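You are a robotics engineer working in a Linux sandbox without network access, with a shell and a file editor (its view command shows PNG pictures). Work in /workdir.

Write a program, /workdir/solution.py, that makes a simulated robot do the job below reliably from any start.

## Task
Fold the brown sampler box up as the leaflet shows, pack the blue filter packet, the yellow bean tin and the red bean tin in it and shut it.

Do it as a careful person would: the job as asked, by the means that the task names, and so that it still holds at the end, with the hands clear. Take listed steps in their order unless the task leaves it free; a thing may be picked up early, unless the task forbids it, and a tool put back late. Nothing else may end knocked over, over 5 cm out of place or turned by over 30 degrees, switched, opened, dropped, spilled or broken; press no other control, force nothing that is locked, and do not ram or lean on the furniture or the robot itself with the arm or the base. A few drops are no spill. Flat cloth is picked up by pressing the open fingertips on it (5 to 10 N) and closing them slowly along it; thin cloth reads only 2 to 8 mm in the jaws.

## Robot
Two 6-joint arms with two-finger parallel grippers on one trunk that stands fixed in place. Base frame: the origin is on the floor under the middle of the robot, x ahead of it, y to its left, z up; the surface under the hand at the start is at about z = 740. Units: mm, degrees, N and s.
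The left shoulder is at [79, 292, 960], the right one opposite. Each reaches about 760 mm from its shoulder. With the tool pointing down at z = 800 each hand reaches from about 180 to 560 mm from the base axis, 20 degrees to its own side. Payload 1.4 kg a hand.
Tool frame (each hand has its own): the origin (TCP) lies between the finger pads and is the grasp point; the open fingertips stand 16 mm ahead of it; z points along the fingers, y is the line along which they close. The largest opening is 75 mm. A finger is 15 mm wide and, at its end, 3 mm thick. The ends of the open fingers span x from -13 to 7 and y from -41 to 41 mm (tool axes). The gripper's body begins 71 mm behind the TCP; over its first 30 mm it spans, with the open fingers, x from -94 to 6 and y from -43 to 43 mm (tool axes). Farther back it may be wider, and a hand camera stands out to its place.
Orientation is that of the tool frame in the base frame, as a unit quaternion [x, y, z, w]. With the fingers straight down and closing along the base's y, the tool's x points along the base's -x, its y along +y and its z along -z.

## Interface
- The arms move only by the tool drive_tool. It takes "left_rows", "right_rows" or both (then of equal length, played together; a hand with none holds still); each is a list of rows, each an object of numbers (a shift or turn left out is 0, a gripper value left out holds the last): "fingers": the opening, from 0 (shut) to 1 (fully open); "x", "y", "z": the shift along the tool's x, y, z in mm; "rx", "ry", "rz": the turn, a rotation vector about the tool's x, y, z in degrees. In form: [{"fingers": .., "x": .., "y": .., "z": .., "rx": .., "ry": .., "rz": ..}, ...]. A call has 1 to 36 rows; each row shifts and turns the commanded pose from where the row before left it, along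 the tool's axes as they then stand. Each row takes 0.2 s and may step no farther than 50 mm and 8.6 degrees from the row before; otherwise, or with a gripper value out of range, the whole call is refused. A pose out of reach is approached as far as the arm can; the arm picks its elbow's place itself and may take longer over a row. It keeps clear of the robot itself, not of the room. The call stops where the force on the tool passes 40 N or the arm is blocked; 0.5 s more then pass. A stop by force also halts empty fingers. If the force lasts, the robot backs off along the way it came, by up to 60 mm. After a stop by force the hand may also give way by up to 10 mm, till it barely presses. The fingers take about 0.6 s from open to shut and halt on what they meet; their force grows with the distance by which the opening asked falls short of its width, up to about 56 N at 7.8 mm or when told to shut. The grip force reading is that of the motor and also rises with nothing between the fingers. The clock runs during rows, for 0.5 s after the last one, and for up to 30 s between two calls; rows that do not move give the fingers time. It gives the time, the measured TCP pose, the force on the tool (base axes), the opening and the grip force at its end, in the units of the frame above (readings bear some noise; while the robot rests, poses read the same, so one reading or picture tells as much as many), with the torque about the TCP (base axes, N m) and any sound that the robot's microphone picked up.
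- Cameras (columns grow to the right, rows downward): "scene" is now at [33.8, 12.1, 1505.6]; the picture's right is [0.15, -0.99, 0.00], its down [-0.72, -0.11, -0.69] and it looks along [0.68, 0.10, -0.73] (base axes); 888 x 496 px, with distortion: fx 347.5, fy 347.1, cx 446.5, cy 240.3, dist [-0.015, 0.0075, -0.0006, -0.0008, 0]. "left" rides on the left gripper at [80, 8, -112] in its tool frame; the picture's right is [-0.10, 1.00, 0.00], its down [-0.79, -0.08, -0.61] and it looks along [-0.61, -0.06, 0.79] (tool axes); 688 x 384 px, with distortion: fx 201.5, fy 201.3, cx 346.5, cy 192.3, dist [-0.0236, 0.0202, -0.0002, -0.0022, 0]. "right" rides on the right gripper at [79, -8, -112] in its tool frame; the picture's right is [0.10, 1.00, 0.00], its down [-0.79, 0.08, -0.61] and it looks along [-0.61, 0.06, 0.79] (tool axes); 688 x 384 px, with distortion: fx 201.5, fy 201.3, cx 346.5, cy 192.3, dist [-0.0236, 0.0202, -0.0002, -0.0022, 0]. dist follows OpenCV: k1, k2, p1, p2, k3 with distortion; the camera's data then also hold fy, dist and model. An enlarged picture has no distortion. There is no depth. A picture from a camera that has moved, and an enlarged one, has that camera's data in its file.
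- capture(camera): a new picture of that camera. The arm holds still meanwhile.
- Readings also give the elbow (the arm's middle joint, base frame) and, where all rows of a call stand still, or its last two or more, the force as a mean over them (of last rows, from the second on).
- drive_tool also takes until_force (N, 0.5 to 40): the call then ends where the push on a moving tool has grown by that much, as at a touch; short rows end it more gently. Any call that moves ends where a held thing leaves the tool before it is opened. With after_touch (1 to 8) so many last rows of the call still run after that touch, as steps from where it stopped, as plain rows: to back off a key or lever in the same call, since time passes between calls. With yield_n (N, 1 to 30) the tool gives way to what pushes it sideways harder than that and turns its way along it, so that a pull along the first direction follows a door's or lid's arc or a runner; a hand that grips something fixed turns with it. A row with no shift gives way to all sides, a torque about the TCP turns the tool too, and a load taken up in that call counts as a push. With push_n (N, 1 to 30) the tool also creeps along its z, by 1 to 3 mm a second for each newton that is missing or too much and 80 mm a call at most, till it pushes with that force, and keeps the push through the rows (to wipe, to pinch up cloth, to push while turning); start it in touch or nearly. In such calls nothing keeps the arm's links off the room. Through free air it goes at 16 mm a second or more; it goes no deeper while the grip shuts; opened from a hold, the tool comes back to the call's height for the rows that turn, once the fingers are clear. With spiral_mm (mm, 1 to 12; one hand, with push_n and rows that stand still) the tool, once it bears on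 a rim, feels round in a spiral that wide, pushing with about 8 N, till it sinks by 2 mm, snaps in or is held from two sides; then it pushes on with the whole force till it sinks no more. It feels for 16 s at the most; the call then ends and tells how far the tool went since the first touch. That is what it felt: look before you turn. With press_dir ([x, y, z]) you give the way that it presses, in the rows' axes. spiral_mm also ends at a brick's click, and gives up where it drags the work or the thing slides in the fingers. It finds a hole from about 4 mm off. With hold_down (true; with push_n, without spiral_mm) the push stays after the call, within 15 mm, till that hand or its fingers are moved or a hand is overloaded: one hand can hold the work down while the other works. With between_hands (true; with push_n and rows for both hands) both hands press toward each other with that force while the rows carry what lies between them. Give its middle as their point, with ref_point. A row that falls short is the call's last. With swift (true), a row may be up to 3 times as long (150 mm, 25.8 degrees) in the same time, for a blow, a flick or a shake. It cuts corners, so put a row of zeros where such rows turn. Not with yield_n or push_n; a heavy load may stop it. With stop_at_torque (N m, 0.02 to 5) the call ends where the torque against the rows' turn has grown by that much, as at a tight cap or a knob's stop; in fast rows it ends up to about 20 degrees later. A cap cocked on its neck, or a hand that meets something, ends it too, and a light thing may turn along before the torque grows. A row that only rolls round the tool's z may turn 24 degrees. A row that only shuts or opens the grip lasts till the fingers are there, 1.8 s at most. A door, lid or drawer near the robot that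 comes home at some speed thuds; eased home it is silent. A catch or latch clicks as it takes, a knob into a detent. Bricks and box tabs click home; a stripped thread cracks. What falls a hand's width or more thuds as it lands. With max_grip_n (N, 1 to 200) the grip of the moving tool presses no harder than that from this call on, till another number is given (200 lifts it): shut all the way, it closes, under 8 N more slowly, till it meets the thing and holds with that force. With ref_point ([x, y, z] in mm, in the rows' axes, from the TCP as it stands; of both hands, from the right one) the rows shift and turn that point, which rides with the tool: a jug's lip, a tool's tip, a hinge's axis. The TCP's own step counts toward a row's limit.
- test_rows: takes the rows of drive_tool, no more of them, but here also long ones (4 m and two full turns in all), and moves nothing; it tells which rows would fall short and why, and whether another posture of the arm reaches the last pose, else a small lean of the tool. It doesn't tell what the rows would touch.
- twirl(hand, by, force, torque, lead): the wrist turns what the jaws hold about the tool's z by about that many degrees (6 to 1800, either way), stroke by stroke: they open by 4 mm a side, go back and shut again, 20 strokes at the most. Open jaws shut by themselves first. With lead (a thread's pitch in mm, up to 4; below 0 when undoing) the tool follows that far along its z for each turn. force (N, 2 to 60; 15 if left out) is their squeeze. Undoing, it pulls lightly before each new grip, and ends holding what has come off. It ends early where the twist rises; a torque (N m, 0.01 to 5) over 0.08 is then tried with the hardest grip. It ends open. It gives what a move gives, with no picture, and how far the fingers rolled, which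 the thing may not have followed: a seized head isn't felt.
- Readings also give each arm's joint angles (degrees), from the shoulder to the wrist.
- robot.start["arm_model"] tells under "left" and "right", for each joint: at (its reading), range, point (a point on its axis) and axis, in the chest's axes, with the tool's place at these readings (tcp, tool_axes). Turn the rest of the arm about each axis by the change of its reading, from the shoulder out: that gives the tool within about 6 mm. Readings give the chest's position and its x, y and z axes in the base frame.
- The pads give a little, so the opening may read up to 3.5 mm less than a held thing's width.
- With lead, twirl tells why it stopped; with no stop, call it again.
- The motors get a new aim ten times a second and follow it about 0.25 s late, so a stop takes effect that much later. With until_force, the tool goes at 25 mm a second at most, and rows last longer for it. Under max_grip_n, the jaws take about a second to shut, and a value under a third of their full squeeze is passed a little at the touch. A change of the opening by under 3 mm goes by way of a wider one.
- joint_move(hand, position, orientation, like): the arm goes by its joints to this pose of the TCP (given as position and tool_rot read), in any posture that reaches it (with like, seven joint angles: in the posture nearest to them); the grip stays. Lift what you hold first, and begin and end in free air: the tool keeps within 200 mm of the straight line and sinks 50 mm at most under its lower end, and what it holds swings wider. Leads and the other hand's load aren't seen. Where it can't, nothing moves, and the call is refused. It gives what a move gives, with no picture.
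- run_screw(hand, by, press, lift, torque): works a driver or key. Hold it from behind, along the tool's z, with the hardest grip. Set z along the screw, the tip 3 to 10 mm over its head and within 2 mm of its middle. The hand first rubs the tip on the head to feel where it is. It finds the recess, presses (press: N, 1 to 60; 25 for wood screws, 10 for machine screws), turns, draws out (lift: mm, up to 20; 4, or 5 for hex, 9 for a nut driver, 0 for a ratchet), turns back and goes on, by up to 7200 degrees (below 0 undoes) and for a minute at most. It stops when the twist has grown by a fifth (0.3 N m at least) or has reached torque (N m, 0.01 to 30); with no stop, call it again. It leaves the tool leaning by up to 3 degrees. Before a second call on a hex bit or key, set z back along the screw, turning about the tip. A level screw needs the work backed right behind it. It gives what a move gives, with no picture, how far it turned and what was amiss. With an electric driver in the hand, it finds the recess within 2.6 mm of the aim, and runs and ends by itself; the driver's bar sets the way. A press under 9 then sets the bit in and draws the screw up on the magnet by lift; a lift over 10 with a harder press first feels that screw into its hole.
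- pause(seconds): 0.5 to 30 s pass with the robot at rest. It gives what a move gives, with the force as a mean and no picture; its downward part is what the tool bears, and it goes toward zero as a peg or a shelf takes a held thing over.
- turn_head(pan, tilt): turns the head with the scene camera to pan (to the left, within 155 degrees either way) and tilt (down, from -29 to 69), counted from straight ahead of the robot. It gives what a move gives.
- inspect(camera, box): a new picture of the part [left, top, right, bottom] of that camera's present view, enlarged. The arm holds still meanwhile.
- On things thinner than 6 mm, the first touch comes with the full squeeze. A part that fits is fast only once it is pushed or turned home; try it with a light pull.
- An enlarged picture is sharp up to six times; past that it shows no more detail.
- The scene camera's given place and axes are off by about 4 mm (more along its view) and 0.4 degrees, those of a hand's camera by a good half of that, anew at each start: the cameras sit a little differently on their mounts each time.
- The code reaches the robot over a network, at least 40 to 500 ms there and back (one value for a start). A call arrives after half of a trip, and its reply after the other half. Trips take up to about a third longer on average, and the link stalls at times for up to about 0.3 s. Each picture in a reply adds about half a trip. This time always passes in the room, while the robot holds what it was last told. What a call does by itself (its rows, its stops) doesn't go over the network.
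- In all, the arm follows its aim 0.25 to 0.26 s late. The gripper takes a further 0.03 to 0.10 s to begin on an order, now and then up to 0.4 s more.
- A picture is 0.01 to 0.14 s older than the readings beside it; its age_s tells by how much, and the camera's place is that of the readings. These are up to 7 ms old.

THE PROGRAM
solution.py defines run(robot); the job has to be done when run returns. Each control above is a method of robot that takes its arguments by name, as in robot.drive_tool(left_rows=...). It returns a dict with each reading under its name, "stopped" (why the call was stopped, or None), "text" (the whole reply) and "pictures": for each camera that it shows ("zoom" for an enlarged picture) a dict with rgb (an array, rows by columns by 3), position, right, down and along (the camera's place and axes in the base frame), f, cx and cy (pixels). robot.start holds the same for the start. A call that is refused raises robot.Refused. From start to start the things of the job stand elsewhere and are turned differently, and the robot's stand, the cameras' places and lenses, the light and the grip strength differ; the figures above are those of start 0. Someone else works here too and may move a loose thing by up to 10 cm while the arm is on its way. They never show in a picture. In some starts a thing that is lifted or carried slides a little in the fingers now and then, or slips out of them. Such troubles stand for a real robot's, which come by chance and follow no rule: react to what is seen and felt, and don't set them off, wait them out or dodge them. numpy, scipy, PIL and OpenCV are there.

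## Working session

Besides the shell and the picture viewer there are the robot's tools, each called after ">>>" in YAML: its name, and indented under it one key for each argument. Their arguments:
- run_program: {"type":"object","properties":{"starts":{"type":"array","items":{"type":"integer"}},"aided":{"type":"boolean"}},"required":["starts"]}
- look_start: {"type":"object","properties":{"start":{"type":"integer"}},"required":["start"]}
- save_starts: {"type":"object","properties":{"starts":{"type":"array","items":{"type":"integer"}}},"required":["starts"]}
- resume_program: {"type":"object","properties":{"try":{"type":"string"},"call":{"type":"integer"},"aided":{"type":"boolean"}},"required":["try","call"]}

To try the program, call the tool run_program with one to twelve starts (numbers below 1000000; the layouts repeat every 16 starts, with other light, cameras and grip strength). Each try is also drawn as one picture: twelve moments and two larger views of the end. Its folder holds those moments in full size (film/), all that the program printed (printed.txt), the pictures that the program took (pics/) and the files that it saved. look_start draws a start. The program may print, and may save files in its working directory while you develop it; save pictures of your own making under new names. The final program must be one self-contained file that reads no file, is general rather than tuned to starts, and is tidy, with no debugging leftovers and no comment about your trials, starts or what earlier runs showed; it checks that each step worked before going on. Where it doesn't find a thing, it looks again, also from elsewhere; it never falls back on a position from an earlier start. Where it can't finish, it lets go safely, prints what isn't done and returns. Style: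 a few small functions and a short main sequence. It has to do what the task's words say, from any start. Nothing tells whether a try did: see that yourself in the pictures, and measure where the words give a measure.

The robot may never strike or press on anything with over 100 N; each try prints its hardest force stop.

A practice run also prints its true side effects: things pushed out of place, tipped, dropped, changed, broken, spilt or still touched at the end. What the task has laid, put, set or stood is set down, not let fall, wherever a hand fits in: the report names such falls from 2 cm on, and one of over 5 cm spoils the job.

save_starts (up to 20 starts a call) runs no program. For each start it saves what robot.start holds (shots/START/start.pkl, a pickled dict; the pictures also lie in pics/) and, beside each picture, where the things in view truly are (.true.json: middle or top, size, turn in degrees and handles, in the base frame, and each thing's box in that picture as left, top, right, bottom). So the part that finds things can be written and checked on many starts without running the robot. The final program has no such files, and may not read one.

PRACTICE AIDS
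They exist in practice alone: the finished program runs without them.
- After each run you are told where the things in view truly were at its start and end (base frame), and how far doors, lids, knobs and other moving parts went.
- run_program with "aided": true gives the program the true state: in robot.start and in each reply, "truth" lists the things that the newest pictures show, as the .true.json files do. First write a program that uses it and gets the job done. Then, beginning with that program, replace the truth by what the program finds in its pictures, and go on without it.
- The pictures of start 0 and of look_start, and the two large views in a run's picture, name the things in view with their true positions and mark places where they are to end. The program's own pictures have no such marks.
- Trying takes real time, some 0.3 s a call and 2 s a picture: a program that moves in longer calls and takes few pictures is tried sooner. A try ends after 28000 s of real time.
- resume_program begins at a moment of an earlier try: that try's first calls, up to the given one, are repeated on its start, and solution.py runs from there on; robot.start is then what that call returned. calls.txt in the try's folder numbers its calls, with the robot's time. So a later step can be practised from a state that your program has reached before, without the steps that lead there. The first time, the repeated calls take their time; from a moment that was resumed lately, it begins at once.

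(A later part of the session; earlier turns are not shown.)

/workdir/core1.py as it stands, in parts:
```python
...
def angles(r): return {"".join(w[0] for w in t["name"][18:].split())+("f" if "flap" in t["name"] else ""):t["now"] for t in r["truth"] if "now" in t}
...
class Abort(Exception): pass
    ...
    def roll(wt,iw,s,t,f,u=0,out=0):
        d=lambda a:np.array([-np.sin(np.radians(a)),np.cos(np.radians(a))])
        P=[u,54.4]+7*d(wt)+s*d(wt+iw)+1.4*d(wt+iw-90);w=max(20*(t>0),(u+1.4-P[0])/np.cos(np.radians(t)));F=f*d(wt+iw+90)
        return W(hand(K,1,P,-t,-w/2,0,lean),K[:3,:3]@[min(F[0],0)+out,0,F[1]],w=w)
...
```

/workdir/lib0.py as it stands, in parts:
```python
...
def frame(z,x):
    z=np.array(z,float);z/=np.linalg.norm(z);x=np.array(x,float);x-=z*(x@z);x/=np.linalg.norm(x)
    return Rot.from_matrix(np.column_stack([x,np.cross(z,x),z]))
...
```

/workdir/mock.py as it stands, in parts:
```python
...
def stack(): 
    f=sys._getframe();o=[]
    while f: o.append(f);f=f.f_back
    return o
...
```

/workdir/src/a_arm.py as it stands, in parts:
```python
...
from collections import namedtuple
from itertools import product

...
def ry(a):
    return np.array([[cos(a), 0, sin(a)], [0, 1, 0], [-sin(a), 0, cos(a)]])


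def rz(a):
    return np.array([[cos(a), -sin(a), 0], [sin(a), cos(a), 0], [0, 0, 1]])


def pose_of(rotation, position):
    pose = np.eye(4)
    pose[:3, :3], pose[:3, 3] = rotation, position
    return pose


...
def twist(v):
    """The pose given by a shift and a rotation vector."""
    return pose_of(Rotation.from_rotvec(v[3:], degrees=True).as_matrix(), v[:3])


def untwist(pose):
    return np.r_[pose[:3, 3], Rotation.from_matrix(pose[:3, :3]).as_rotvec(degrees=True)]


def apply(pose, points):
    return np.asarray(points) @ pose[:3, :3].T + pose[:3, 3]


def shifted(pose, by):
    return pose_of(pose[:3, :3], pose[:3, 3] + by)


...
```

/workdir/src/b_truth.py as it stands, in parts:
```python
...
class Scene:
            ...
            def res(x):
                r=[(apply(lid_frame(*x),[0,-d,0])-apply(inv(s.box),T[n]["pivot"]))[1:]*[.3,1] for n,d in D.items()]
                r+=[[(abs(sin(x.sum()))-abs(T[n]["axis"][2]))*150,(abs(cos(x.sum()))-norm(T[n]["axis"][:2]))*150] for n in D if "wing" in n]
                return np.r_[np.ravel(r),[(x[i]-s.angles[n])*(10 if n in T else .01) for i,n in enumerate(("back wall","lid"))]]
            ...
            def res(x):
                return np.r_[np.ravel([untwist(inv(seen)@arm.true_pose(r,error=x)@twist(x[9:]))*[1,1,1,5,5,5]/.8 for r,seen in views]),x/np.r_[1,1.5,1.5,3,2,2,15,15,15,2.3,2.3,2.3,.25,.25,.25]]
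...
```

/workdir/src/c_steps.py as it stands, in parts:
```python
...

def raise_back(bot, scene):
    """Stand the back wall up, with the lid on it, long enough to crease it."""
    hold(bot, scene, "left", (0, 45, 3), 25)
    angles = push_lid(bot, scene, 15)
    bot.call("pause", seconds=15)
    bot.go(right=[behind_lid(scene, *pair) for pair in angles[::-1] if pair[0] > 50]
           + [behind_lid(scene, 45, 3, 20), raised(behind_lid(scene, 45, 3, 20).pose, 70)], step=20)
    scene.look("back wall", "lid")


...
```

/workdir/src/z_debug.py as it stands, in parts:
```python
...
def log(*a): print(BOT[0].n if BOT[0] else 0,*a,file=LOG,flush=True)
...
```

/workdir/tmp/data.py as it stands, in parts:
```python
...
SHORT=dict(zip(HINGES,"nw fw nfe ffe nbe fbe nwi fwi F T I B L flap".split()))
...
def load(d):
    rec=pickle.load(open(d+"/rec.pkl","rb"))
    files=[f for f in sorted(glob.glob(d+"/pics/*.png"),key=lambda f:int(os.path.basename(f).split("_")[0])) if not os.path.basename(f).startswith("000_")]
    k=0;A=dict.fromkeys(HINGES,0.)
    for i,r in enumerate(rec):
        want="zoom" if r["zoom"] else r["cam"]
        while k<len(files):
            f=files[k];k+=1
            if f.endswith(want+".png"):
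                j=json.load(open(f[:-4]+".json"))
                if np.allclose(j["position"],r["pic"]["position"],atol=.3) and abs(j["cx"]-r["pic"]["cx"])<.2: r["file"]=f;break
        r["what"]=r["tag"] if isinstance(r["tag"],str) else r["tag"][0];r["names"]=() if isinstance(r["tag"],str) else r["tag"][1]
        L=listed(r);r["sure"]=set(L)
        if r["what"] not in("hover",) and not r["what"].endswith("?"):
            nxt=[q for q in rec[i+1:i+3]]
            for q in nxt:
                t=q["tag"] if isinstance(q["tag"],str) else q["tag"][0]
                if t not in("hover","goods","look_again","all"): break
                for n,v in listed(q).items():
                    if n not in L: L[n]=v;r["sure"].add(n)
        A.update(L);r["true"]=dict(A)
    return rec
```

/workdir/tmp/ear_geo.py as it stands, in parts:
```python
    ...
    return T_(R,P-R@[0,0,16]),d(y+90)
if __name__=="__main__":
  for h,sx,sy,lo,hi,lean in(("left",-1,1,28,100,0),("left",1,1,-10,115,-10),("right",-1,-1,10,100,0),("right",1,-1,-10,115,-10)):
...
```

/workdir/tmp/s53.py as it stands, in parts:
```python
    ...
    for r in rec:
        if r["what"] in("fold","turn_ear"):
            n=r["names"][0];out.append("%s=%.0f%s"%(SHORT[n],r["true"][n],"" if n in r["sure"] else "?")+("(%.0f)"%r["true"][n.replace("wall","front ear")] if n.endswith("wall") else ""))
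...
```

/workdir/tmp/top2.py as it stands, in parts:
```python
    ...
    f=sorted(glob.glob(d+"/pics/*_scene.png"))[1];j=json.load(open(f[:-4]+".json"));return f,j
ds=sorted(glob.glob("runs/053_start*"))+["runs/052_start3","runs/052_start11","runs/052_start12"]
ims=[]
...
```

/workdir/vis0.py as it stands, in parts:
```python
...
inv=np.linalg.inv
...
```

View /workdir/tmp/a.png

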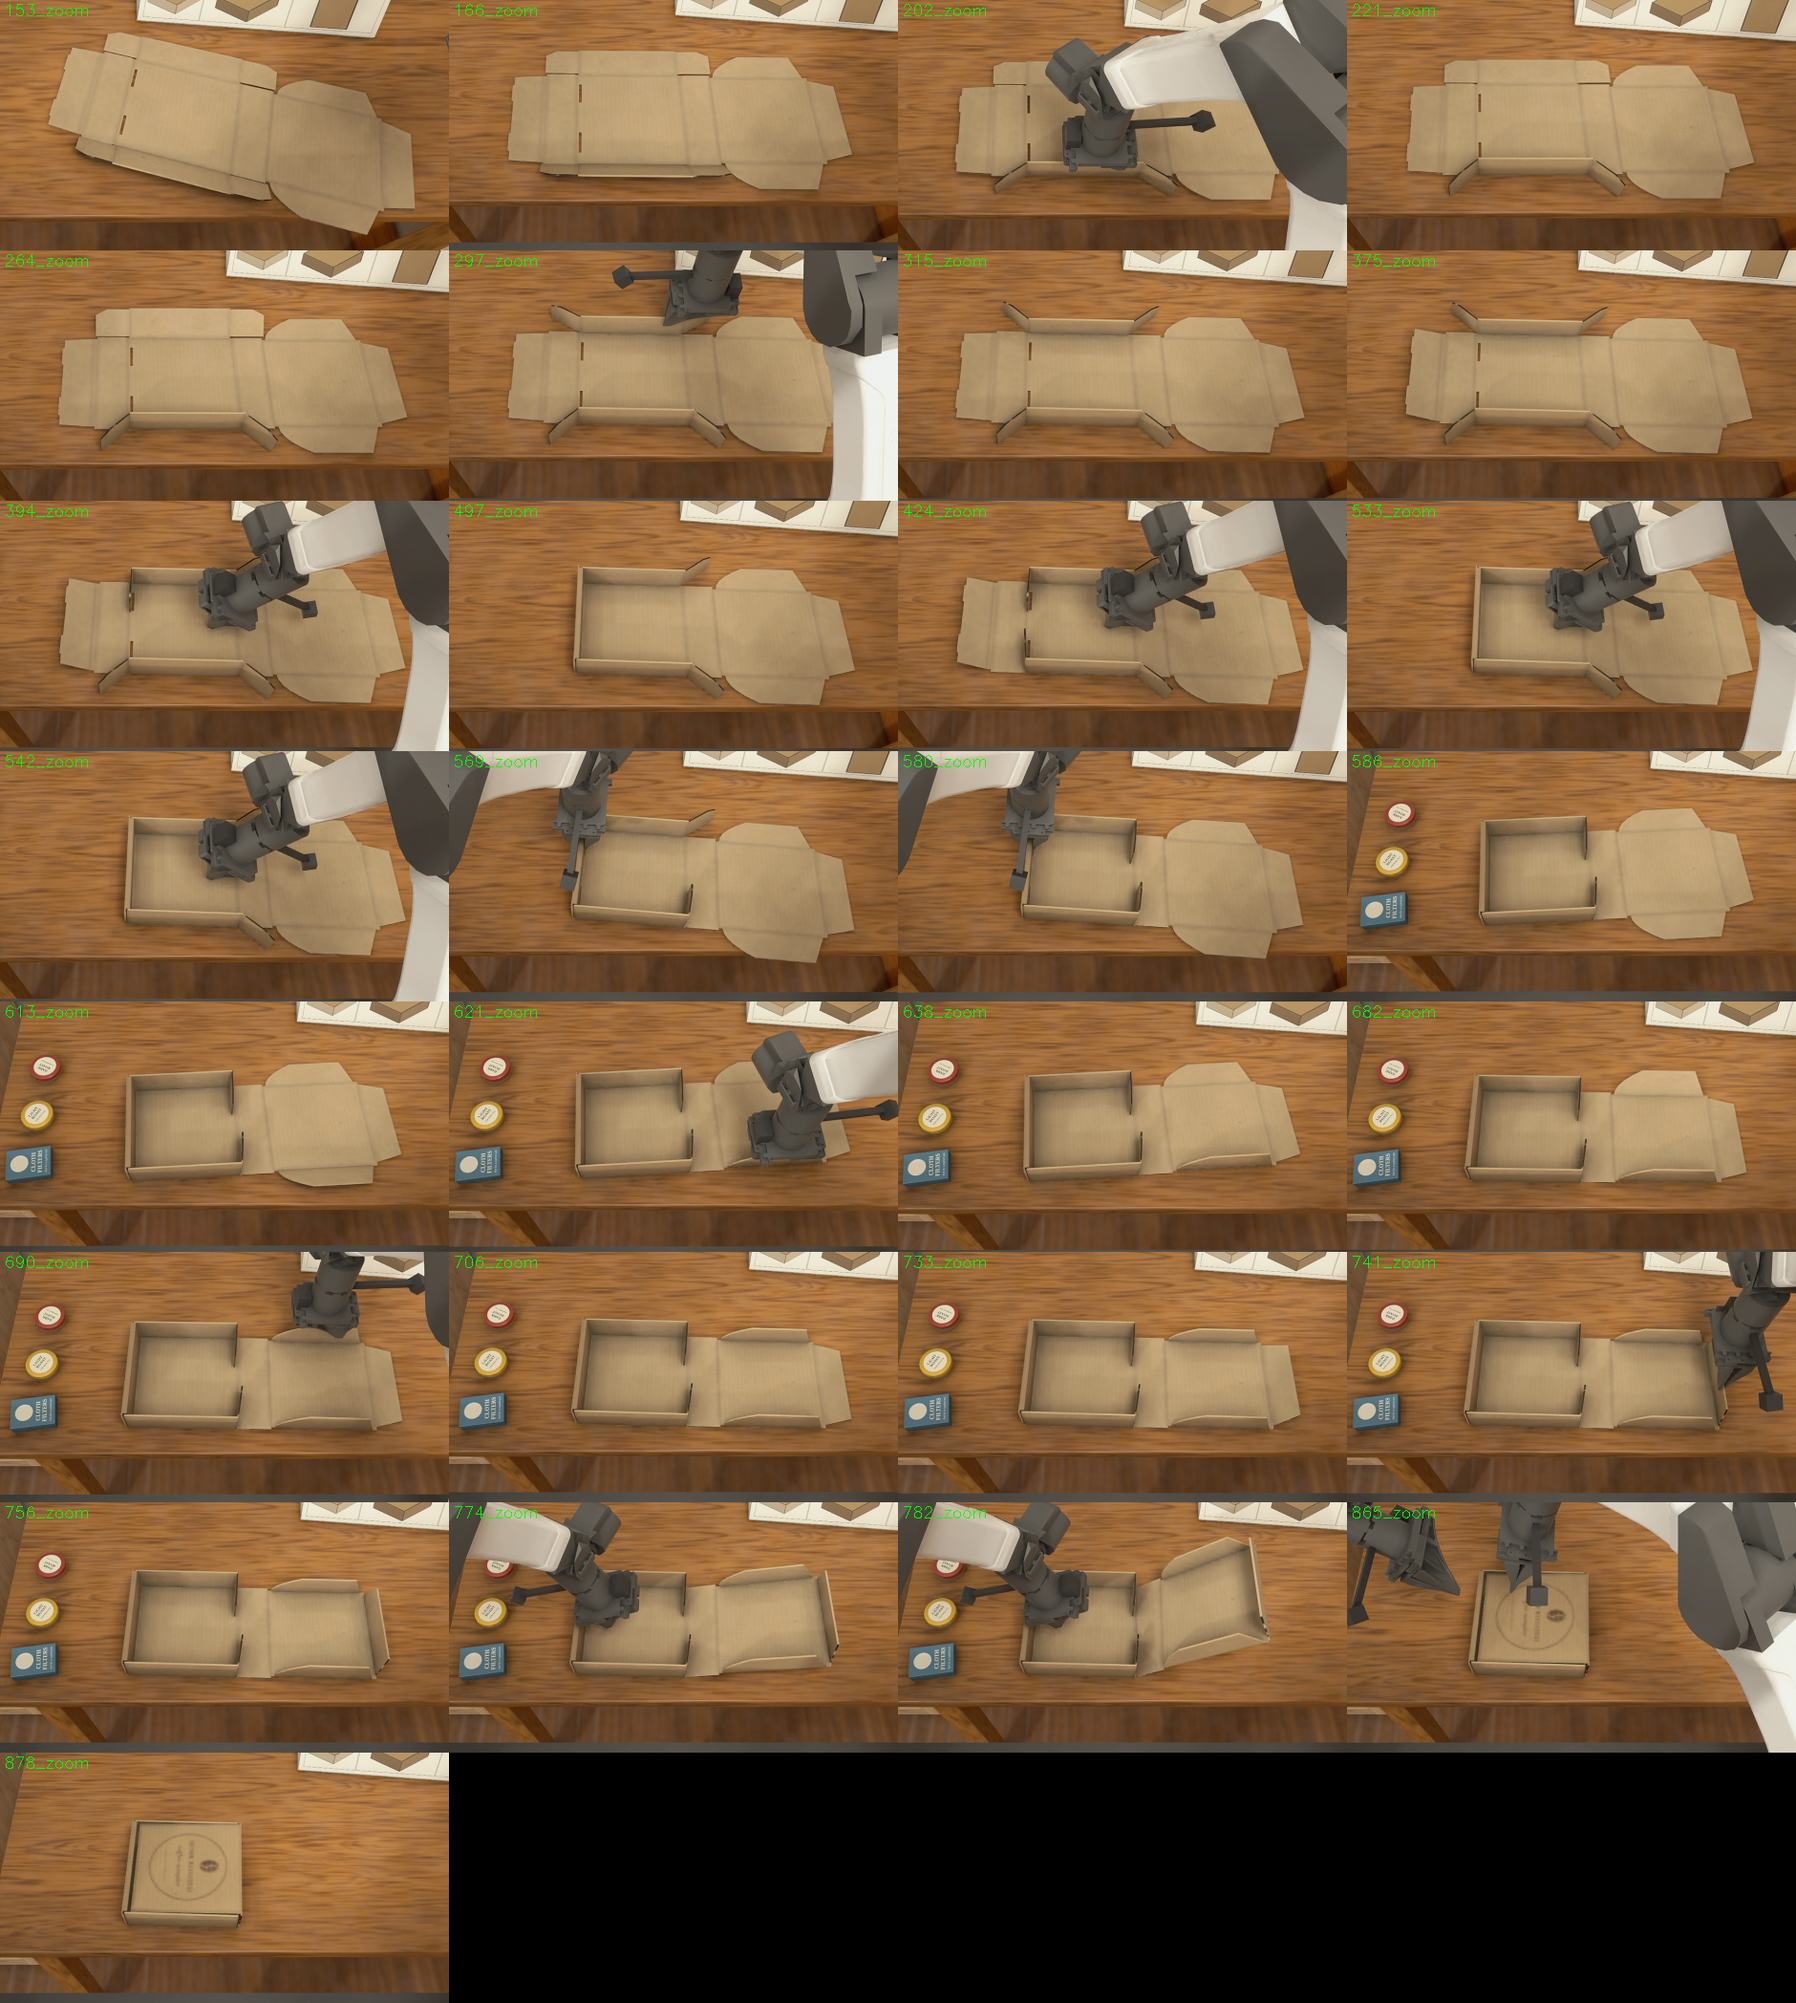

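```bash
cd /workdir; cat > src/b_model.py <<'E'
# ---------------------------------------------------------------- the box's shape

CARD = 2.8
Panel = namedtuple("Panel", "parent crease outline")


def cut_panels():
    """Each panel's parent, a frame on the crease between them, and its outline, all on the flat blank."""
    def panel(parent, x, y, heading, outline):
        return Panel(parent, pose_of(rz(heading), [x, y, CARD / 2]), np.array(outline, float))

    def across(parent, y, *half):
        return panel(parent, 0, y, 90 * np.sign(y), [*half, *[(-a, b) for a, b in half[::-1]]])

    panels = {"floor": across(None, 0, (86.5, 91.5), (86.5, -91.5)),
              "front wall": across("floor", 91.5, (87.6, 144.5), (87.6, 91.5)),
              "wall top": across("front wall", 144.5, (83.5, 151.5), (83.5, 144.5)),
              "inner wall": across("wall top", 151.5, (81, 201.4), (83.5, 151.5)),
              "back wall": across("floor", -91.5, (86.5, -91.5), (86.5, -144.6)),
              "lid": across("back wall", -144.6, (82.7, -144.6), (82.7, -316.5)),
              "lid flap": across("lid", -316.5, (77, -316.5), (65.5, -360.6))}
    wall = np.array([(86.5, 88.2), (139.4, 88.2), (139.4, -88.2), (86.5, -88.2)])
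    ear = np.array([(89.8, 147.3), (128, 147.3), (137.7, 127.5), (137.7, 88.2), (89.8, 88.2)])
    wing = np.array([(82, -150.6), (91, -152.3), (99.7, -158), (108.7, -168), (117.7, -182), (126.7, -199.6),
                     (126.7, -292), (82, -309.3)])
    tab = np.array([(31.5, 204.2), (63, 204.2), (64.7, 201.4), (30, 201.4)])
    for side, s in (("near", -1), ("far", 1)):
        panels[side + " wall"] = panel("floor", 86.5 * s, 0, 90 - 90 * s, wall * [s, 1])
        panels[side + " front ear"] = panel(side + " wall", 0, 88.2, 90, ear * [s, 1])
        panels[side + " back ear"] = panel(side + " wall", 0, -88.2, -90, ear * [s, -1])
        panels[side + " wing"] = panel("lid", 82 * s, 0, 90 - 90 * s, wing * [s, 1])
        panels[side + " tab"] = panel("inner wall", 0, 201.4, 90, tab * [s, 1])
    return panels


PANELS = cut_panels()


def panel_poses(box, angles):
    """What takes each panel from the flat blank to its place in the folded box."""
    poses = {None: box}
    for name, (parent, crease, _) in PANELS.items():
        poses[name] = poses[parent] @ crease @ pose_of(ry(-angles[name]), 0) @ inv(crease) if angles[name] else poses[parent]
    return np.array([poses[name] for name in PANELS])


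def rim_points(spacing):
    """Points along the rims of both faces of all panels: the panel's number, the place, and the step to the next."""
    points = []
    for number, (_, _, outline) in enumerate(PANELS.values()):
        for a, b in zip(outline, np.roll(outline, -1, axis=0)):
            count = round(norm(b - a) / spacing)
            points += [(number, *(a + (b - a) * (i + 0.5) / count), z, *(b - a) / count, 0)
                       for i in range(count) for z in (0, CARD)]
    points = np.array(points)
    return points[:, 0].astype(int), points[:, 1:4], points[:, 4:]


RIM_PANEL, RIM, RIM_STEP = rim_points(7)
OUTLINES = np.array([np.c_[np.pad(outline, ((0, 8 - len(outline)), (0, 0)), "edge"), [CARD / 2] * 8]
                     for _, _, outline in PANELS.values()])


def panel_corners(poses):
    return OUTLINES @ poses[:, :3, :3].transpose(0, 2, 1) + poses[:, None, :3, 3]


def hidden(poses, points):
    """Which points lie behind a panel, as seen from the origin."""
    corners, normals = panel_corners(poses), poses[:, :3, 2]
    sides = np.cross(corners, np.roll(corners, -1, axis=1))
    sides *= np.sign((sides.sum(1) * corners[:, 0]).sum(1))[:, None, None]
    depths = (normals * corners[:, 0]).sum(1)[:, None]
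    behind = (normals @ points.T - depths) * np.sign(depths) > 0.3
    return (behind & (sides @ points.T >= 0).all(1)).any(0)


# ---------------------------------------------------------------- pictures

def camera_pose(picture):
    u, _, v = np.linalg.svd(np.column_stack([picture["right"], picture["down"], picture["along"]]))
    return pose_of(u @ v, picture["position"])


def project(picture, points):
    """The pixels of points that are given in the camera's frame."""
    x, y = points[..., 0] / points[..., 2], points[..., 1] / points[..., 2]
    if "dist" in picture:
        (k1, k2, p1, p2, k3), r2 = picture["dist"], np.minimum(x * x + y * y, 9)
        radial = 1 + r2 * (k1 + r2 * (k2 + r2 * k3))
        x, y = x * radial + 2 * p1 * x * y + p2 * (r2 + 2 * x * x), y * radial + p1 * (r2 + 2 * y * y) + 2 * p2 * x * y
    return np.stack([x * picture["f"] + picture["cx"], y * picture.get("fy", picture["f"]) + picture["cy"]], -1)


def sample(image, pixels):
    return cv2.remap(image, np.atleast_2d(pixels[..., 0]).astype("f4"), np.atleast_2d(pixels[..., 1]).astype("f4"),
                     cv2.INTER_LINEAR)


E
cat > tmp/base.py <<'E'
import sys;sys.path.insert(0,"/workdir/tmp")
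from data import *
import time
np.set_printoptions(precision=1,suppress=True,linewidth=200)
def use(*names):
    for n in names: exec(compile(open("/workdir/src/%s.py"%n).read(),n,"exec"),G)
G=globals()
def pic(r):
    p=dict(r["pic"]);p["rgb"]=G["cv2"].imread(r["file"])[...,::-1].copy();return p
def full(a): return {n:a.get(n,0.) for n in G["PANELS"]}
E
cat > tmp/col.py <<'E'
exec(open("tmp/base.py").read());use("a_arm","b_model")
for d in sorted(glob.glob("runs/05[23]_start*")):
    rec=load(d);r=[r for r in rec if r["zoom"] and r["cam"]=="scene" and "file" in r and r["true"]["near wall"]>60]
    if not r: continue
    r=r[0];p=pic(r);poses=panel_poses(inv(camera_pose(p))@r["box"],full(r["true"]))
    m=np.zeros(p["rgb"].shape[:2],"u1")
    for c in project(p,panel_corners(poses)): cv2.fillConvexPoly(m,c.round().astype("i4"),1)
    L=np.log(cv2.GaussianBlur(p["rgb"].astype("f4"),(0,0),.8)+8);t=L[...,0]-L[...,2];g=L[...,0]-L[...,1]
    i=cv2.erode(m,np.ones((15,15)))>0;o=(cv2.dilate(m,np.ones((70,70)))>0)&~(cv2.dilate(m,np.ones((20,20)))>0)
    rob=i&(t<.25);i&=t>.25;o&=t>.25
    f=lambda a:" ".join("%.2f"%v for v in np.percentile(a,(2,50,98))) if len(a)>50 else "-"
    print(d[5:8],d[14:],"card t",f(t[i]),"g",f(g[i]),"| wood t",f(t[o]),"g",f(g[o]),"| rob",f(t[rob]),"L %.0f"%np.median(p["rgb"][i][:,1]))
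E
python3 tmp/col.py
```

```text
052 0 card t 0.26 0.61 0.72 g 0.14 0.26 0.32 | wood t 0.25 1.16 1.39 g 0.13 0.51 0.60 | rob 0.14 0.20 0.25 L 97
052 1 card t 0.33 0.56 0.69 g 0.18 0.23 0.30 | wood t 0.81 1.09 1.35 g 0.41 0.48 0.55 | rob 0.08 0.13 0.22 L 101
052 10 card t 0.26 0.62 0.79 g 0.11 0.24 0.33 | wood t 0.25 1.18 1.33 g 0.10 0.50 0.53 | rob 0.15 0.20 0.25 L 109
052 11 card t 0.32 0.60 0.68 g 0.15 0.23 0.27 | wood t 0.72 1.14 1.81 g 0.34 0.48 0.75 | rob 0.09 0.14 0.23 L 86
052 12 card t 0.33 0.57 0.67 g 0.16 0.22 0.29 | wood t 0.71 1.06 1.34 g 0.35 0.47 0.54 | rob 0.10 0.14 0.23 L 121
052 14 card t 0.27 0.62 0.76 g 0.14 0.26 0.34 | wood t 0.32 1.15 1.43 g 0.16 0.50 0.58 | rob 0.15 0.20 0.24 L 96
052 2 card t 0.33 0.60 1.18 g 0.14 0.22 0.46 | wood t 0.68 1.11 1.26 g 0.29 0.46 0.49 | rob 0.09 0.13 0.23 L 104
052 3 card t 0.37 0.58 0.99 g 0.18 0.24 0.44 | wood t 0.87 1.07 1.26 g 0.42 0.48 0.52 | rob 0.06 0.10 0.22 L 104
052 4 card t 0.35 0.59 0.63 g 0.13 0.19 0.23 | wood t 0.85 1.11 1.32 g 0.38 0.44 0.51 | rob 0.06 0.10 0.21 L 116
052 6 card t 0.40 0.59 1.17 g 0.19 0.24 0.50 | wood t 0.57 1.10 1.26 g 0.25 0.49 0.53 | rob 0.04 0.09 0.21 L 112
052 8 card t 0.32 0.56 0.69 g 0.18 0.24 0.32 | wood t 0.85 1.08 1.32 g 0.43 0.49 0.58 | rob 0.10 0.15 0.23 L 99
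052 9 card t 0.28 0.75 0.91 g 0.16 0.34 0.43 | wood t 0.30 1.26 1.47 g 0.16 0.58 0.63 | rob 0.21 0.23 0.25 L 85
053 16 card t 0.42 0.58 1.14 g 0.18 0.23 0.48 | wood t 0.79 1.06 1.26 g 0.38 0.47 0.55 | rob 0.02 0.07 0.20 L 93
053 17 card t 0.32 0.60 1.20 g 0.17 0.25 0.51 | wood t 0.71 1.11 1.39 g 0.36 0.50 0.56 | rob 0.10 0.15 0.23 L 98
053 18 card t 0.31 0.57 0.67 g 0.16 0.24 0.29 | wood t 0.80 1.13 1.31 g 0.38 0.49 0.53 | rob 0.10 0.14 0.23 L 93
053 20 card t 0.26 0.66 1.33 g 0.08 0.24 0.52 | wood t 0.26 1.20 1.59 g 0.08 0.49 0.61 | rob 0.19 0.22 0.25 L 73
053 21 card t 0.38 0.55 0.60 g 0.16 0.21 0.25 | wood t 0.87 1.05 1.26 g 0.41 0.45 0.50 | rob 0.00 0.05 0.19 L 102
053 22 card t 0.25 0.62 1.13 g 0.11 0.25 0.47 | wood t 0.25 1.17 1.37 g 0.11 0.50 0.55 | rob 0.16 0.22 0.25 L 87
053 24 card t 0.29 0.56 0.95 g 0.14 0.22 0.40 | wood t 0.84 1.11 1.39 g 0.40 0.47 0.57 | rob 0.09 0.17 0.24 L 100
053 25 card t 0.26 0.66 1.18 g 0.15 0.29 0.52 | wood t 0.25 1.19 1.39 g 0.14 0.54 0.59 | rob 0.18 0.22 0.25 L 81
053 29 card t 0.27 0.61 1.18 g 0.11 0.22 0.48 | wood t 0.33 1.17 1.51 g 0.13 0.49 0.58 | rob 0.12 0.19 0.24 L 114
053 30 card t 0.36 0.46 0.50 g 0.11 0.14 0.17 | wood t 0.72 0.97 1.13 g 0.31 0.39 0.43 | rob -0.09 -0.04 0.15 L 92
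053 31 card t 0.41 0.58 1.29 g 0.17 0.22 0.52 | wood t 0.54 1.03 1.37 g 0.21 0.46 0.55 | rob 0.01 0.07 0.21 L 94
```

```bash
cd /workdir; cat > src/b_sight.py <<'E'
def tone_of(rgb):
    """How orange each pixel is. Wood is about 0.5 above the card in this, and grey about 0.5 below."""
    light = np.log(cv2.GaussianBlur(rgb.astype("f4"), (0, 0), 0.8) + 8)
    return light[..., 0] - light[..., 2]

K=dict(w=.12,l=.03,e0=.3,sig=.9,area=.02)
class Sight:
    """A picture of the scene camera, prepared for judging how well a state of the box matches it."""

    def __init__(self, picture, camera, card_tone):
        self.picture, self.from_base = picture, inv(camera)
        tone = tone_of(picture["rgb"]) - card_tone
        wood = np.clip((tone - 0.08) / 0.34, 0, 1)
        self.known = 1 - cv2.dilate((tone < -0.28).astype("f4"), np.ones((7, 7)))
        self.card = ((1 - 2 * wood) * self.known)[::2, ::2]
        light = np.log(cv2.GaussianBlur(picture["rgb"].astype("f4").mean(2), (0, 0), K["sig"]) + 20)
        layers = [*(cv2.GaussianBlur(slope, (0, 0), 0.6) / K["w"] for slope in np.gradient(wood)[::-1]),
                  *(slope * (1 - wood) / K["l"] for slope in np.gradient(light)[::-1])]
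        self.slopes = np.dstack(layers)

    def overlap(self, box, angles):
        """The card that the box's silhouette covers, less the wood."""
        covered = np.zeros(self.card.shape, "u1")
        for corners in project(self.picture, panel_corners(panel_poses(self.from_base @ box, angles))):
            cv2.fillConvexPoly(covered, np.round(corners * 4).astype("i4"), 1, shift=3)
        return float(self.card[covered > 0].sum()) * 4

    def edges(self, box, angles):
        """The length of the box's visible rims that lies on edges of the picture, less the length that does not."""
        poses = panel_poses(self.from_base @ box, angles)
        turns = poses[RIM_PANEL, :3, :3]
        points = np.einsum("nij,nj->ni", turns, RIM) + poses[RIM_PANEL, :3, 3]
        shown = ~hidden(poses, points)
        pixels = project(self.picture, points[shown])
        steps = project(self.picture, points[shown] + np.einsum("nij,nj->ni", turns[shown], RIM_STEP[shown])) - pixels
        lengths, slopes = norm(steps, axis=1), sample(self.slopes, pixels)[0]
        steep = abs(slopes[:, ::2] * steps[:, 1:] - slopes[:, 1::2] * steps[:, :1]).sum(1) / lengths
        return float((steep / (steep + 1) - K["e0"]) * sample(self.known, pixels)[0] @ lengths)

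    def score(self, box, angles):
        return self.edges(box, angles) + K["area"] * self.overlap(box, angles)


def climb(score, start, units, steps):
    """The nearby values with the best score, sought along each of them with ever shorter steps."""
    values, best = np.array(start, float), score(start)
    for step in steps:
        for _ in range(4):
            before = best
            for move in np.diag(units) * step:
                for sign in (1, -1):
                    while (trial := score(values + sign * move)) > best:
                        values, best = values + sign * move, trial
            if best == before:
                break
    return values
E
cat > tmp/ev0.py <<'E'
exec(open("tmp/base.py").read());use("a_arm","b_model","b_sight")
def draw(s,box,angles,f=None,z=1):
    im=cv2.resize(s.picture["rgb"][...,::-1],None,fx=z,fy=z,interpolation=cv2.INTER_CUBIC);im=((im/255.)**.75*255).astype("u1")
    poses=panel_poses(s.from_base@box,angles);P=np.einsum("nij,nj->ni",poses[RIM_PANEL,:3,:3],RIM)+poses[RIM_PANEL,:3,3]
    for p in project(s.picture,P[~hidden(poses,P)]): cv2.circle(im,tuple(((p+.5)*z-.5).round().astype(int)),int(z>1),(255,255,0),-1)
    return im
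def camfit(p,box,ct):
    s=Sight(p,camera_pose(p),ct);A=full({});c=apply(box,[0,-80,0]);v=(c-p["position"])/norm(c-p["position"])
    def B(x): return shifted(box@twist([0,-80,0,0,0,0])@twist([x[0],x[1],0,x[4],x[5],x[2]])@twist([0,80,0,0,0,0]),v*x[3])
    x=climb(lambda x:s.overlap(B(np.r_[x,0,0,0]),A),[0,0,0],[1,1,.3],[4,2,1])
    x=climb(lambda x:s.edges(B(x),A),np.r_[x,0,0,0],[1,1,.3,4,.5,.5],[1,.5,.25,.12])
    return x,box@inv(B(x))@camera_pose(p)
def cardtone(p,box):
    P=np.array([[x,y,2.8] for x in range(-70,71,10) for y in range(-300,180,10)]);return np.median(sample(tone_of(p["rgb"]),project(p,apply(inv(camera_pose(p))@box,P))))
if __name__=="__main__":
  for d in sorted(glob.glob("runs/053_start*")):
    rec=load(d);r=rec[1];p=pic(r);t=time.time();ct=cardtone(p,r["box"]);x,cam=camfit(p,r["box"],ct)
    print(d[-2:],"%.2f"%ct,x,untwist(inv(camera_pose(p))@cam).round(2),"%.2f"%(time.time()-t))
  r=[r for r in rec if r["what"]=="raise_back"][0];p=pic(r);s=Sight(p,cam,ct)
  t=time.time();[s.edges(r["box"],full(r["true"])) for _ in range(50)];print((time.time()-t)/50)
  t=time.time();[s.overlap(r["box"],full(r["true"])) for _ in range(50)];print((time.time()-t)/50)
  cv2.imwrite("tmp/a.png",draw(s,r["box"],full(r["true"]),z=2)[100:900,400:1700])
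E
OMP_NUM_THREADS=1 python3 tmp/ev0.py
```

```text
16 0.58 [ 4.5  0.1  0.2 -7.5  0.   0.6] [-3.9 11.1  6.7  0.5  0.2  0.1] 0.59
17 0.58 [ 9.5 -3.2  0.1 -4.   0.  -0.1] [-6.3  4.   0.4 -0.1  0.   0.1] 0.75
18 0.57 [-5.   1.6  0.  -4.5  0.1  0.3] [ 2.3  0.2  6.7  0.3  0.  -0. ] 0.49
20 0.65 [7.1 6.6 0.2 0.6 0.1 0.3] [ 4.9  9.7 -2.5  0.3  0.2  0.2] 0.64
21 0.54 [-5.1 -2.8  0.5  0.  -0.1  0.1] [-4.5 -5.8  3.3  0.1  0.2  0.5] 0.61
22 0.62 [-0.9  2.2  0.   0.   0.1 -0.3] [ 1.8 -5.3  0.5 -0.3  0.  -0. ] 0.47
24 0.55 [  2.    3.1   0.4 -11.5  -0.2   0.8] [-2.8 13.4 10.8  0.8  0.4  0.2] 0.64
25 0.66 [ 4.8 -1.  -0.6 -4.  -0.2 -0.1] [ 3.4  4.1  1.4 -0.  -0.5 -0.4] 0.70
26 0.64 [-5.6  7.6  0.   4.5 -0.4  0.6] [ 9.8  6.6 -5.4  0.7 -0.1  0.1] 0.52
29 0.60 [  6.8  -1.5   0.  -11.5  -0.1   0.7] [-1.2 15.5  8.6  0.7  0.1 -0. ] 0.73
30 0.46 [-8.6 -0.9 -0.  -4.   0.1  1.5] [ 1.3 14.4  7.8  1.5 -0.2  0.1] 0.77
31 0.57 [ 7.4 13.5 -0.2 -5.   0.2  0.2] [10.5 13.4  0.3  0.1  0.1 -0.3] 0.65
0.004547004699707031
0.0020638847351074218
```

View /workdir/tmp/a.png

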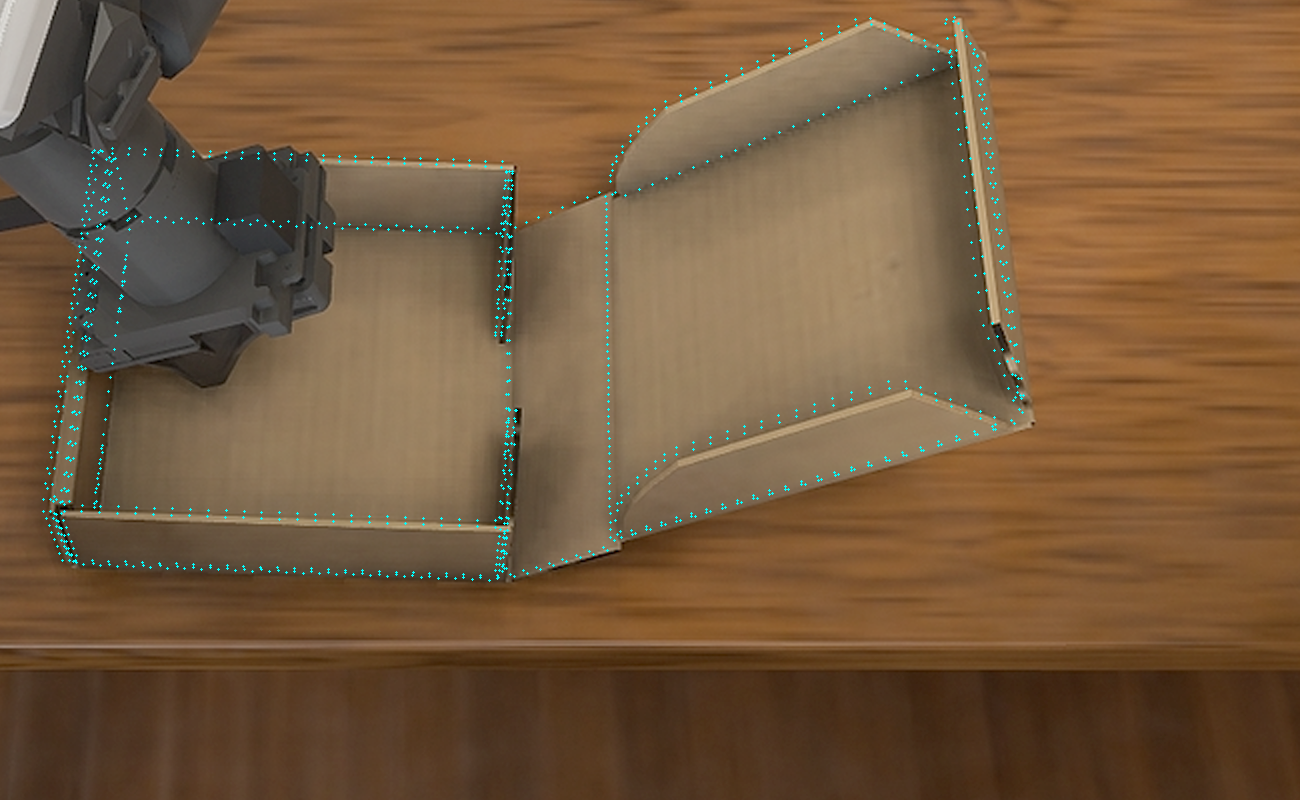

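```bash
cd /workdir; cat > src/b_sight.py <<'E'
def tone_of(rgb):
    """How orange each pixel is. Wood is about 0.5 above the card in this, and grey about 0.5 below."""
    light = np.log(cv2.GaussianBlur(rgb.astype("f4"), (0, 0), 0.8) + 8)
    return light[..., 0] - light[..., 2]

K=dict(w=.12,l=.03,e0=.3,sig=.9,area=.03,prior=.3)
class Sight:
    """A picture of the scene camera, prepared for judging how well a state of the box matches it."""

    def __init__(self, picture, camera, card_tone):
        self.picture, self.from_base = picture, inv(camera)
        tone = tone_of(picture["rgb"]) - card_tone
        wood = np.clip((tone - 0.08) / 0.34, 0, 1)
        self.known = 1 - cv2.dilate((tone < -0.28).astype("f4"), np.ones((7, 7)))
        self.card = ((1 - 2 * wood) * self.known)[::2, ::2].copy()
        light = np.log(cv2.GaussianBlur(picture["rgb"].astype("f4").mean(2), (0, 0), K["sig"]) + 20)
        self.slopes = np.dstack([*(cv2.GaussianBlur(slope, (0, 0), 0.6) / K["w"] for slope in np.gradient(wood)),
                                 *(slope * (1 - wood) / K["l"] for slope in np.gradient(light))])

    def overlap(self, box, angles):
        """The card that the box's silhouette covers, less the wood, in pixels."""
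        covered = np.zeros(self.card.shape, "f4")
        for corners in project(self.picture, panel_corners(panel_poses(self.from_base @ box, angles))):
            cv2.fillConvexPoly(covered, np.round(corners * 4).astype("i4"), 1, shift=3)
        return 4 * float(np.vdot(self.card, covered))

    def shown(self, box, angles):
        """The rim points that no panel hides."""
        poses = panel_poses(self.from_base @ box, angles)
        return RIM[~hidden(poses, placed(poses, RIM)[:, 0])]

    def edges(self, box, angles, rim=None):
        """The length of visible rim that lies on edges of the picture, less some of that which does not."""
        rim = self.shown(box, angles) if rim is None else rim
        ends = project(self.picture, placed(panel_poses(self.from_base @ box, angles), rim))
        pixels, steps = ends.mean(1), ends[:, 1] - ends[:, 0]
        lengths, slopes = norm(steps, axis=1), sample(self.slopes, pixels)[0]
        steep = abs(slopes[:, ::2] * steps[:, :1] - slopes[:, 1::2] * steps[:, 1:]).sum(1) / (lengths + 1e-6)
        return float((steep / (steep + 1) - K["e0"]) * sample(self.known, pixels)[0] @ lengths)

    def score(self, box, angles):
        return self.edges(box, angles) + K["area"] * self.overlap(box, angles)


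def climb(score, units, steps):
    """The values near zero with the best score, sought along each of them with ever shorter steps."""
    values = np.zeros(len(units))
    best = score(values)
    for step, move, sign in product(steps, np.diag(units), (1, -1)):
        while (trial := score(values + sign * step * move)) > best:
            values, best = values + sign * step * move, trial
    return values


def refine(judge, box, angles, names, steps, move=True):
    """The box's pose and angles near the given ones that the judge rates best."""
    def state(values):
        return (box @ pose_of(rz(values[-1]), [*values[-3:-1], 0]) if move else box,
                angles | {name: angles[name] + change for name, change in zip(names, values)})

    units = [0.5 if name in ("back wall", "lid") else 1.5 for name in names] + [1, 1, 0.4] * move
    return state(climb(lambda values: judge(*state(values)), units, steps))


def guesses(name):
    """Angles that a panel and those which move with it may have after it was worked on."""
    if name == "front wall":
        return [{name: a, "wall top": 0.45 * b, "inner wall": 0.55 * b} for a in range(0, 91, 9) for b in range(15, 181, 15)]
    if name == "inner wall":
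        return [{"wall top": 0.2 * a, name: 0.8 * a} for a in range(0, 45, 3)]
    if name == "lid":
        return [{"back wall": a, name: b} for a in range(0, 91, 10) for b in range(0, 91, 10)]
    return [{name: a} for a in np.arange(-60 if "ear" in name else 0, 110, 2.5)]


def track(sight, box, angles, names):
    """The box's state in the picture, given about where it stands and which panels may have moved."""
    box, _ = refine(sight.overlap, box, angles, [], (8, 4, 4, 2))
    box, _ = refine(sight.edges, box, angles, [], (2, 2, 1))
    loose = []
    for name in names:
        guess = max(guesses(name), key=lambda guess: sight.score(box, angles | guess))
        angles = angles | guess
        if len(guess) > 1:
            _, angles = refine(sight.score, box, angles, list(guess), (8, 4, 4, 2, 2), False)
        loose += guess
    rim = sight.shown(box, angles)
    return refine(lambda *state: sight.edges(*state, rim), box, angles, loose, (1, 1, 0.5, 0.5, 0.25, 0.25))
E
python3 - <<'E'
s=open("/workdir/src/b_model.py").read()
a=s.index("def panel_poses");b=s.index("OUTLINES =")
s=s[:a]+'''@lru_cache(1000)
def bent(name, angle):
    """What bending its crease does to a panel."""
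    crease = PANELS[name].crease
    return crease @ pose_of(ry(-angle), 0) @ inv(crease)


def panel_poses(box, angles):
    """What takes each panel from the flat blank to its place in the folded box."""
    poses = {None: box}
    for name, panel in PANELS.items():
        poses[name] = poses[panel.parent] @ bent(name, angles[name])
    return np.array([poses[name] for name in PANELS])


def cut_rim(spacing):
    """Short pieces of the rims of both faces of all panels, each with its panel's number and its two ends."""
    pieces = []
    for number, (_, _, outline) in enumerate(PANELS.values()):
        for a, b, z in [(a, b, z) for a, b in zip(outline, np.roll(outline, -1, axis=0)) for z in (0, CARD)]:
            points = np.linspace([*a, z, 1], [*b, z, 1], round(norm(b - a) / spacing) + 1)
            pieces += [(number, ends) for ends in zip(points, points[1:])]
    return np.array(pieces, dtype=[("panel", int), ("ends", float, (2, 4))])


def placed(poses, rim):
    return rim["ends"] @ poses[:, :3].transpose(0, 2, 1)[rim["panel"]]


RIM = cut_rim(8)
'''+s[b:]
open("/workdir/src/b_model.py","w").write(s)
s=open("/workdir/src/a_arm.py").read()
s=s.replace("from itertools","from functools import lru_cache\nfrom itertools");open("/workdir/src/a_arm.py","w").write(s)
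E
cat > tmp/ev1.py <<'E'
exec(open("tmp/base.py").read());use("a_arm","b_model","b_sight")
from multiprocessing import Pool
def draw(s,box,angles,z=1):
    im=cv2.resize(s.picture["rgb"][...,::-1],None,fx=z,fy=z,interpolation=cv2.INTER_CUBIC);im=((im/255.)**.75*255).astype("u1")
    for p in project(s.picture,placed(panel_poses(s.from_base@box,angles),s.shown(box,angles)).mean(1)): cv2.circle(im,tuple(((p+.5)*z-.5).round().astype(int)),int(z>1),(255,255,0),-1)
    return im
def camfit(p,box,ct):
    s=Sight(p,camera_pose(p),ct);A=full({});c=apply(box,[0,-80,0]);v=(c-p["position"])/norm(c-p["position"])
    b,_=refine(s.overlap,box,A,[],(8,4,4,2,2));b,_=refine(s.edges,b,A,[],(2,2,1))
    def B(x): return shifted(b@twist([0,-80,0,0,0,0])@twist([x[0],x[1],0,x[4],x[5],x[2]])@twist([0,80,0,0,0,0]),v*x[3])
    x=climb(lambda x:s.edges(B(x),A)-K.get("tp",20)*(x[4]**2+x[5]**2),[1,1,.3,4,.5,.5],[1,1,.5,.5,.25,.25,.12,.12])
    return x,box@inv(B(x))@camera_pose(p)
def cardtone(p,box):
    P=np.array([[x,y,2.8] for x in range(-70,71,10) for y in range(-300,180,10)]);return np.median(sample(tone_of(p["rgb"]),project(p,apply(inv(camera_pose(p))@box,P))))
def names_of(r):
    n=r["names"][0] if r["names"] else None
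    if r["what"]=="fold" and n.endswith("wall"): return [n,n.replace("wall","front ear"),n.replace("wall","back ear")]
    if r["what"]=="turn_ear": return list(r["names"])
    if n=="back wall": return ["lid"]
    return [n] if n and n!="all" else []
def setup(d):
    rec=load(d);r=[r for r in rec if r["zoom"]][0];p=pic(r);ct=cardtone(p,r["box"]);x,cam=camfit(p,r["box"],ct);return rec,ct,cam@inv(camera_pose(p))
def one(d):
    rec,ct,fix=setup(d);out=[];rng=np.random.default_rng(0)
    for i,r in enumerate(rec):
        if not r["zoom"] or "file" not in r or r["what"] in("hover","","look_again") or r["what"].endswith("?") or r["box"][1,3]>200: continue
        if ONLY and not any(o in r["what"]+":"+"".join(r["names"][:1]) for o in ONLY): continue
        names=names_of(r);p=pic(r);t=time.time();s=Sight(p,fix@camera_pose(p),ct);T=full(r["true"])
        moved=[k for n in names for k in guesses(n)[0]];A=T|{k:rec[i-1]["true"][k] for k in moved}
        box,A=track(s,r["box"]@pose_of(rz(rng.normal()*1.5),[*rng.normal(size=2)*6,0]),A,names)
        e=untwist(inv(r["box"])@box)[[0,1,5]]
        out.append(dict(d=d,i=i,what=r["what"],names=names,e=e,t=time.time()-t,est=A,true=T,sure=r["sure"],moved=moved,box=box))
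    return out
ONLY=[a for a in sys.argv[1:] if "=" not in a]
for a in sys.argv[1:]:
    if "=" in a: K[a.split("=")[0]]=float(a.split("=")[1])
if __name__=="__main__":
    with Pool(2) as P: res=sum(P.map(one,sorted(glob.glob("runs/053_start*")),1),[])
    pickle.dump(res,open("tmp/res.pkl","wb"));g={}
    for o in res:
        for k in o["moved"]:
            if k in o["sure"]:
                f=lambda A:A[k]+(A["wall top"] if k=="inner wall" else A["back wall"] if k=="lid" else 0)
                if k!="wall top": g.setdefault((o["what"],SHORT[k]),[]).append((f(o["est"])-f(o["true"]),f(o["true"]),o["d"][-2:],o["i"]))
    for k,v in g.items():
        e=np.array([a[0] for a in v]);bad=[a for a in v if abs(a[0]-np.median(e))>3]
        print("%-11s %-4s n%3d med %5.1f mad %4.1f bad %d"%(*k,len(e),np.median(e),1.48*np.median(abs(e-np.median(e))),len(bad))," ".join("%s/%d:%.0f%+.0f"%(a[2],a[3],a[1],a[0]) for a in bad[:5]))
    E=np.array([o["e"] for o in res]);print("pose",E.mean(0),E.std(0),abs(E).max(0),"t %.2f"%np.mean([o["t"] for o in res]),[(o["d"][-2:],o["i"]) for o in res if abs(o["e"]).max()>3.5][:12])
E
export OMP_NUM_THREADS=1; time python3 tmp/ev1.py
```

```text
pinch       nw   n 31 med  -1.1 mad  0.7 bad 1 24/40:26-5
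bring_home  nw   n 11 med  -0.7 mad  0.3 bad 1 18/42:48-6
fold        nw   n 22 med -22.5 mad  8.3 bad 15 16/47:94-1 16/50:96-2 17/48:96-30 18/48:96-29 20/46:46-1
fold        nfe  n 11 med   3.8 mad  1.0 bad 3 18/45:-13+0 20/46:0+0 29/45:-34+126
fold        nbe  n 22 med   7.7 mad 10.3 bad 18 16/47:-39-3 16/50:-42-1 17/45:-13+3 18/45:-13+17 18/48:-44+46
pinch       fw   n 39 med   9.9 mad 16.8 bad 34 16/52:16+54 16/54:28-1 16/56:38-3 17/50:16-0 17/52:27+22
fold        fw   n 19 med   0.8 mad  0.6 bad 0 
fold        ffe  n 19 med  -1.2 mad  1.5 bad 1 21/55:0+5
fold        fbe  n 19 med   0.2 mad  1.1 bad 0 
pinch       I    n 42 med   1.7 mad  3.3 bad 15 17/64:15+5 17/66:22+5 18/64:8+9 21/65:13+7 21/67:21-3
turn_ear    ffe  n 10 med   2.8 mad  2.4 bad 2 24/71:82-1 31/68:88-1
turn_ear    fw   n 14 med   0.7 mad  0.7 bad 0 
turn_ear    nfe  n 15 med   1.0 mad  1.4 bad 2 24/73:-24+116 25/82:86-3
turn_ear    nw   n 20 med  -1.2 mad  0.6 bad 2 24/73:77-7 31/82:89-22
roll_front  F    n 20 med  -0.1 mad  2.2 bad 3 16/87:52-4 17/76:51+3 24/77:52-4
roll_front  I    n 20 med   2.1 mad  1.7 bad 6 16/87:97+69 18/77:110+7 22/80:96+8 25/87:103-2 25/89:179+6
turn_ear    nbe  n  5 med   2.6 mad  1.4 bad 1 31/82:87+20
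turn_ear    fbe  n  4 med   0.8 mad  0.7 bad 0 
pinch       nwi  n 15 med  -2.3 mad  1.3 bad 0 
fold        nwi  n  4 med  -1.1 mad  0.1 bad 1 31/98:93-29
pinch       fwi  n 11 med   1.9 mad  2.8 bad 3 25/114:7+48 25/116:26+12 31/104:54-1
fold        fwi  n  5 med   1.0 mad  0.2 bad 0 
pinch       flap n  8 med   0.8 mad  0.9 bad 2 17/111:33+4 25/121:4+11
fold        flap n  4 med   1.1 mad  1.2 bad 1 25/126:78-2
lift_lid    B    n  4 med -16.2 mad  1.1 bad 0 
lift_lid    L    n  4 med -12.2 mad  0.8 bad 0 
raise_back  B    n  4 med -41.5 mad  3.7 bad 2 25/130:39-34 29/118:40-45
raise_back  L    n  4 med  -4.5 mad  1.4 bad 1 31/118:40-19
press_lid   L    n  3 med  46.7 mad  0.1 bad 0 
bring_home  fw   n  1 med  -1.5 mad  0.0 bad 0 
press_front F    n  1 med   0.1 mad  0.0 bad 0 
press_front I    n  1 med   3.1 mad  0.0 bad 0 
pose [ 3.5 -0.1  0.2] [40.7  6.1  1.3] [399.7  47.5   9. ] t 0.71 [('16', 36), ('16', 44), ('16', 54), ('16', 56), ('16', 66), ('16', 72), ('17', 38), ('17', 42), ('17', 45), ('17', 50), ('17', 52), ('17', 54)]
real	2m5.883s
user	3m38.521s
sys	0m1.360s
```

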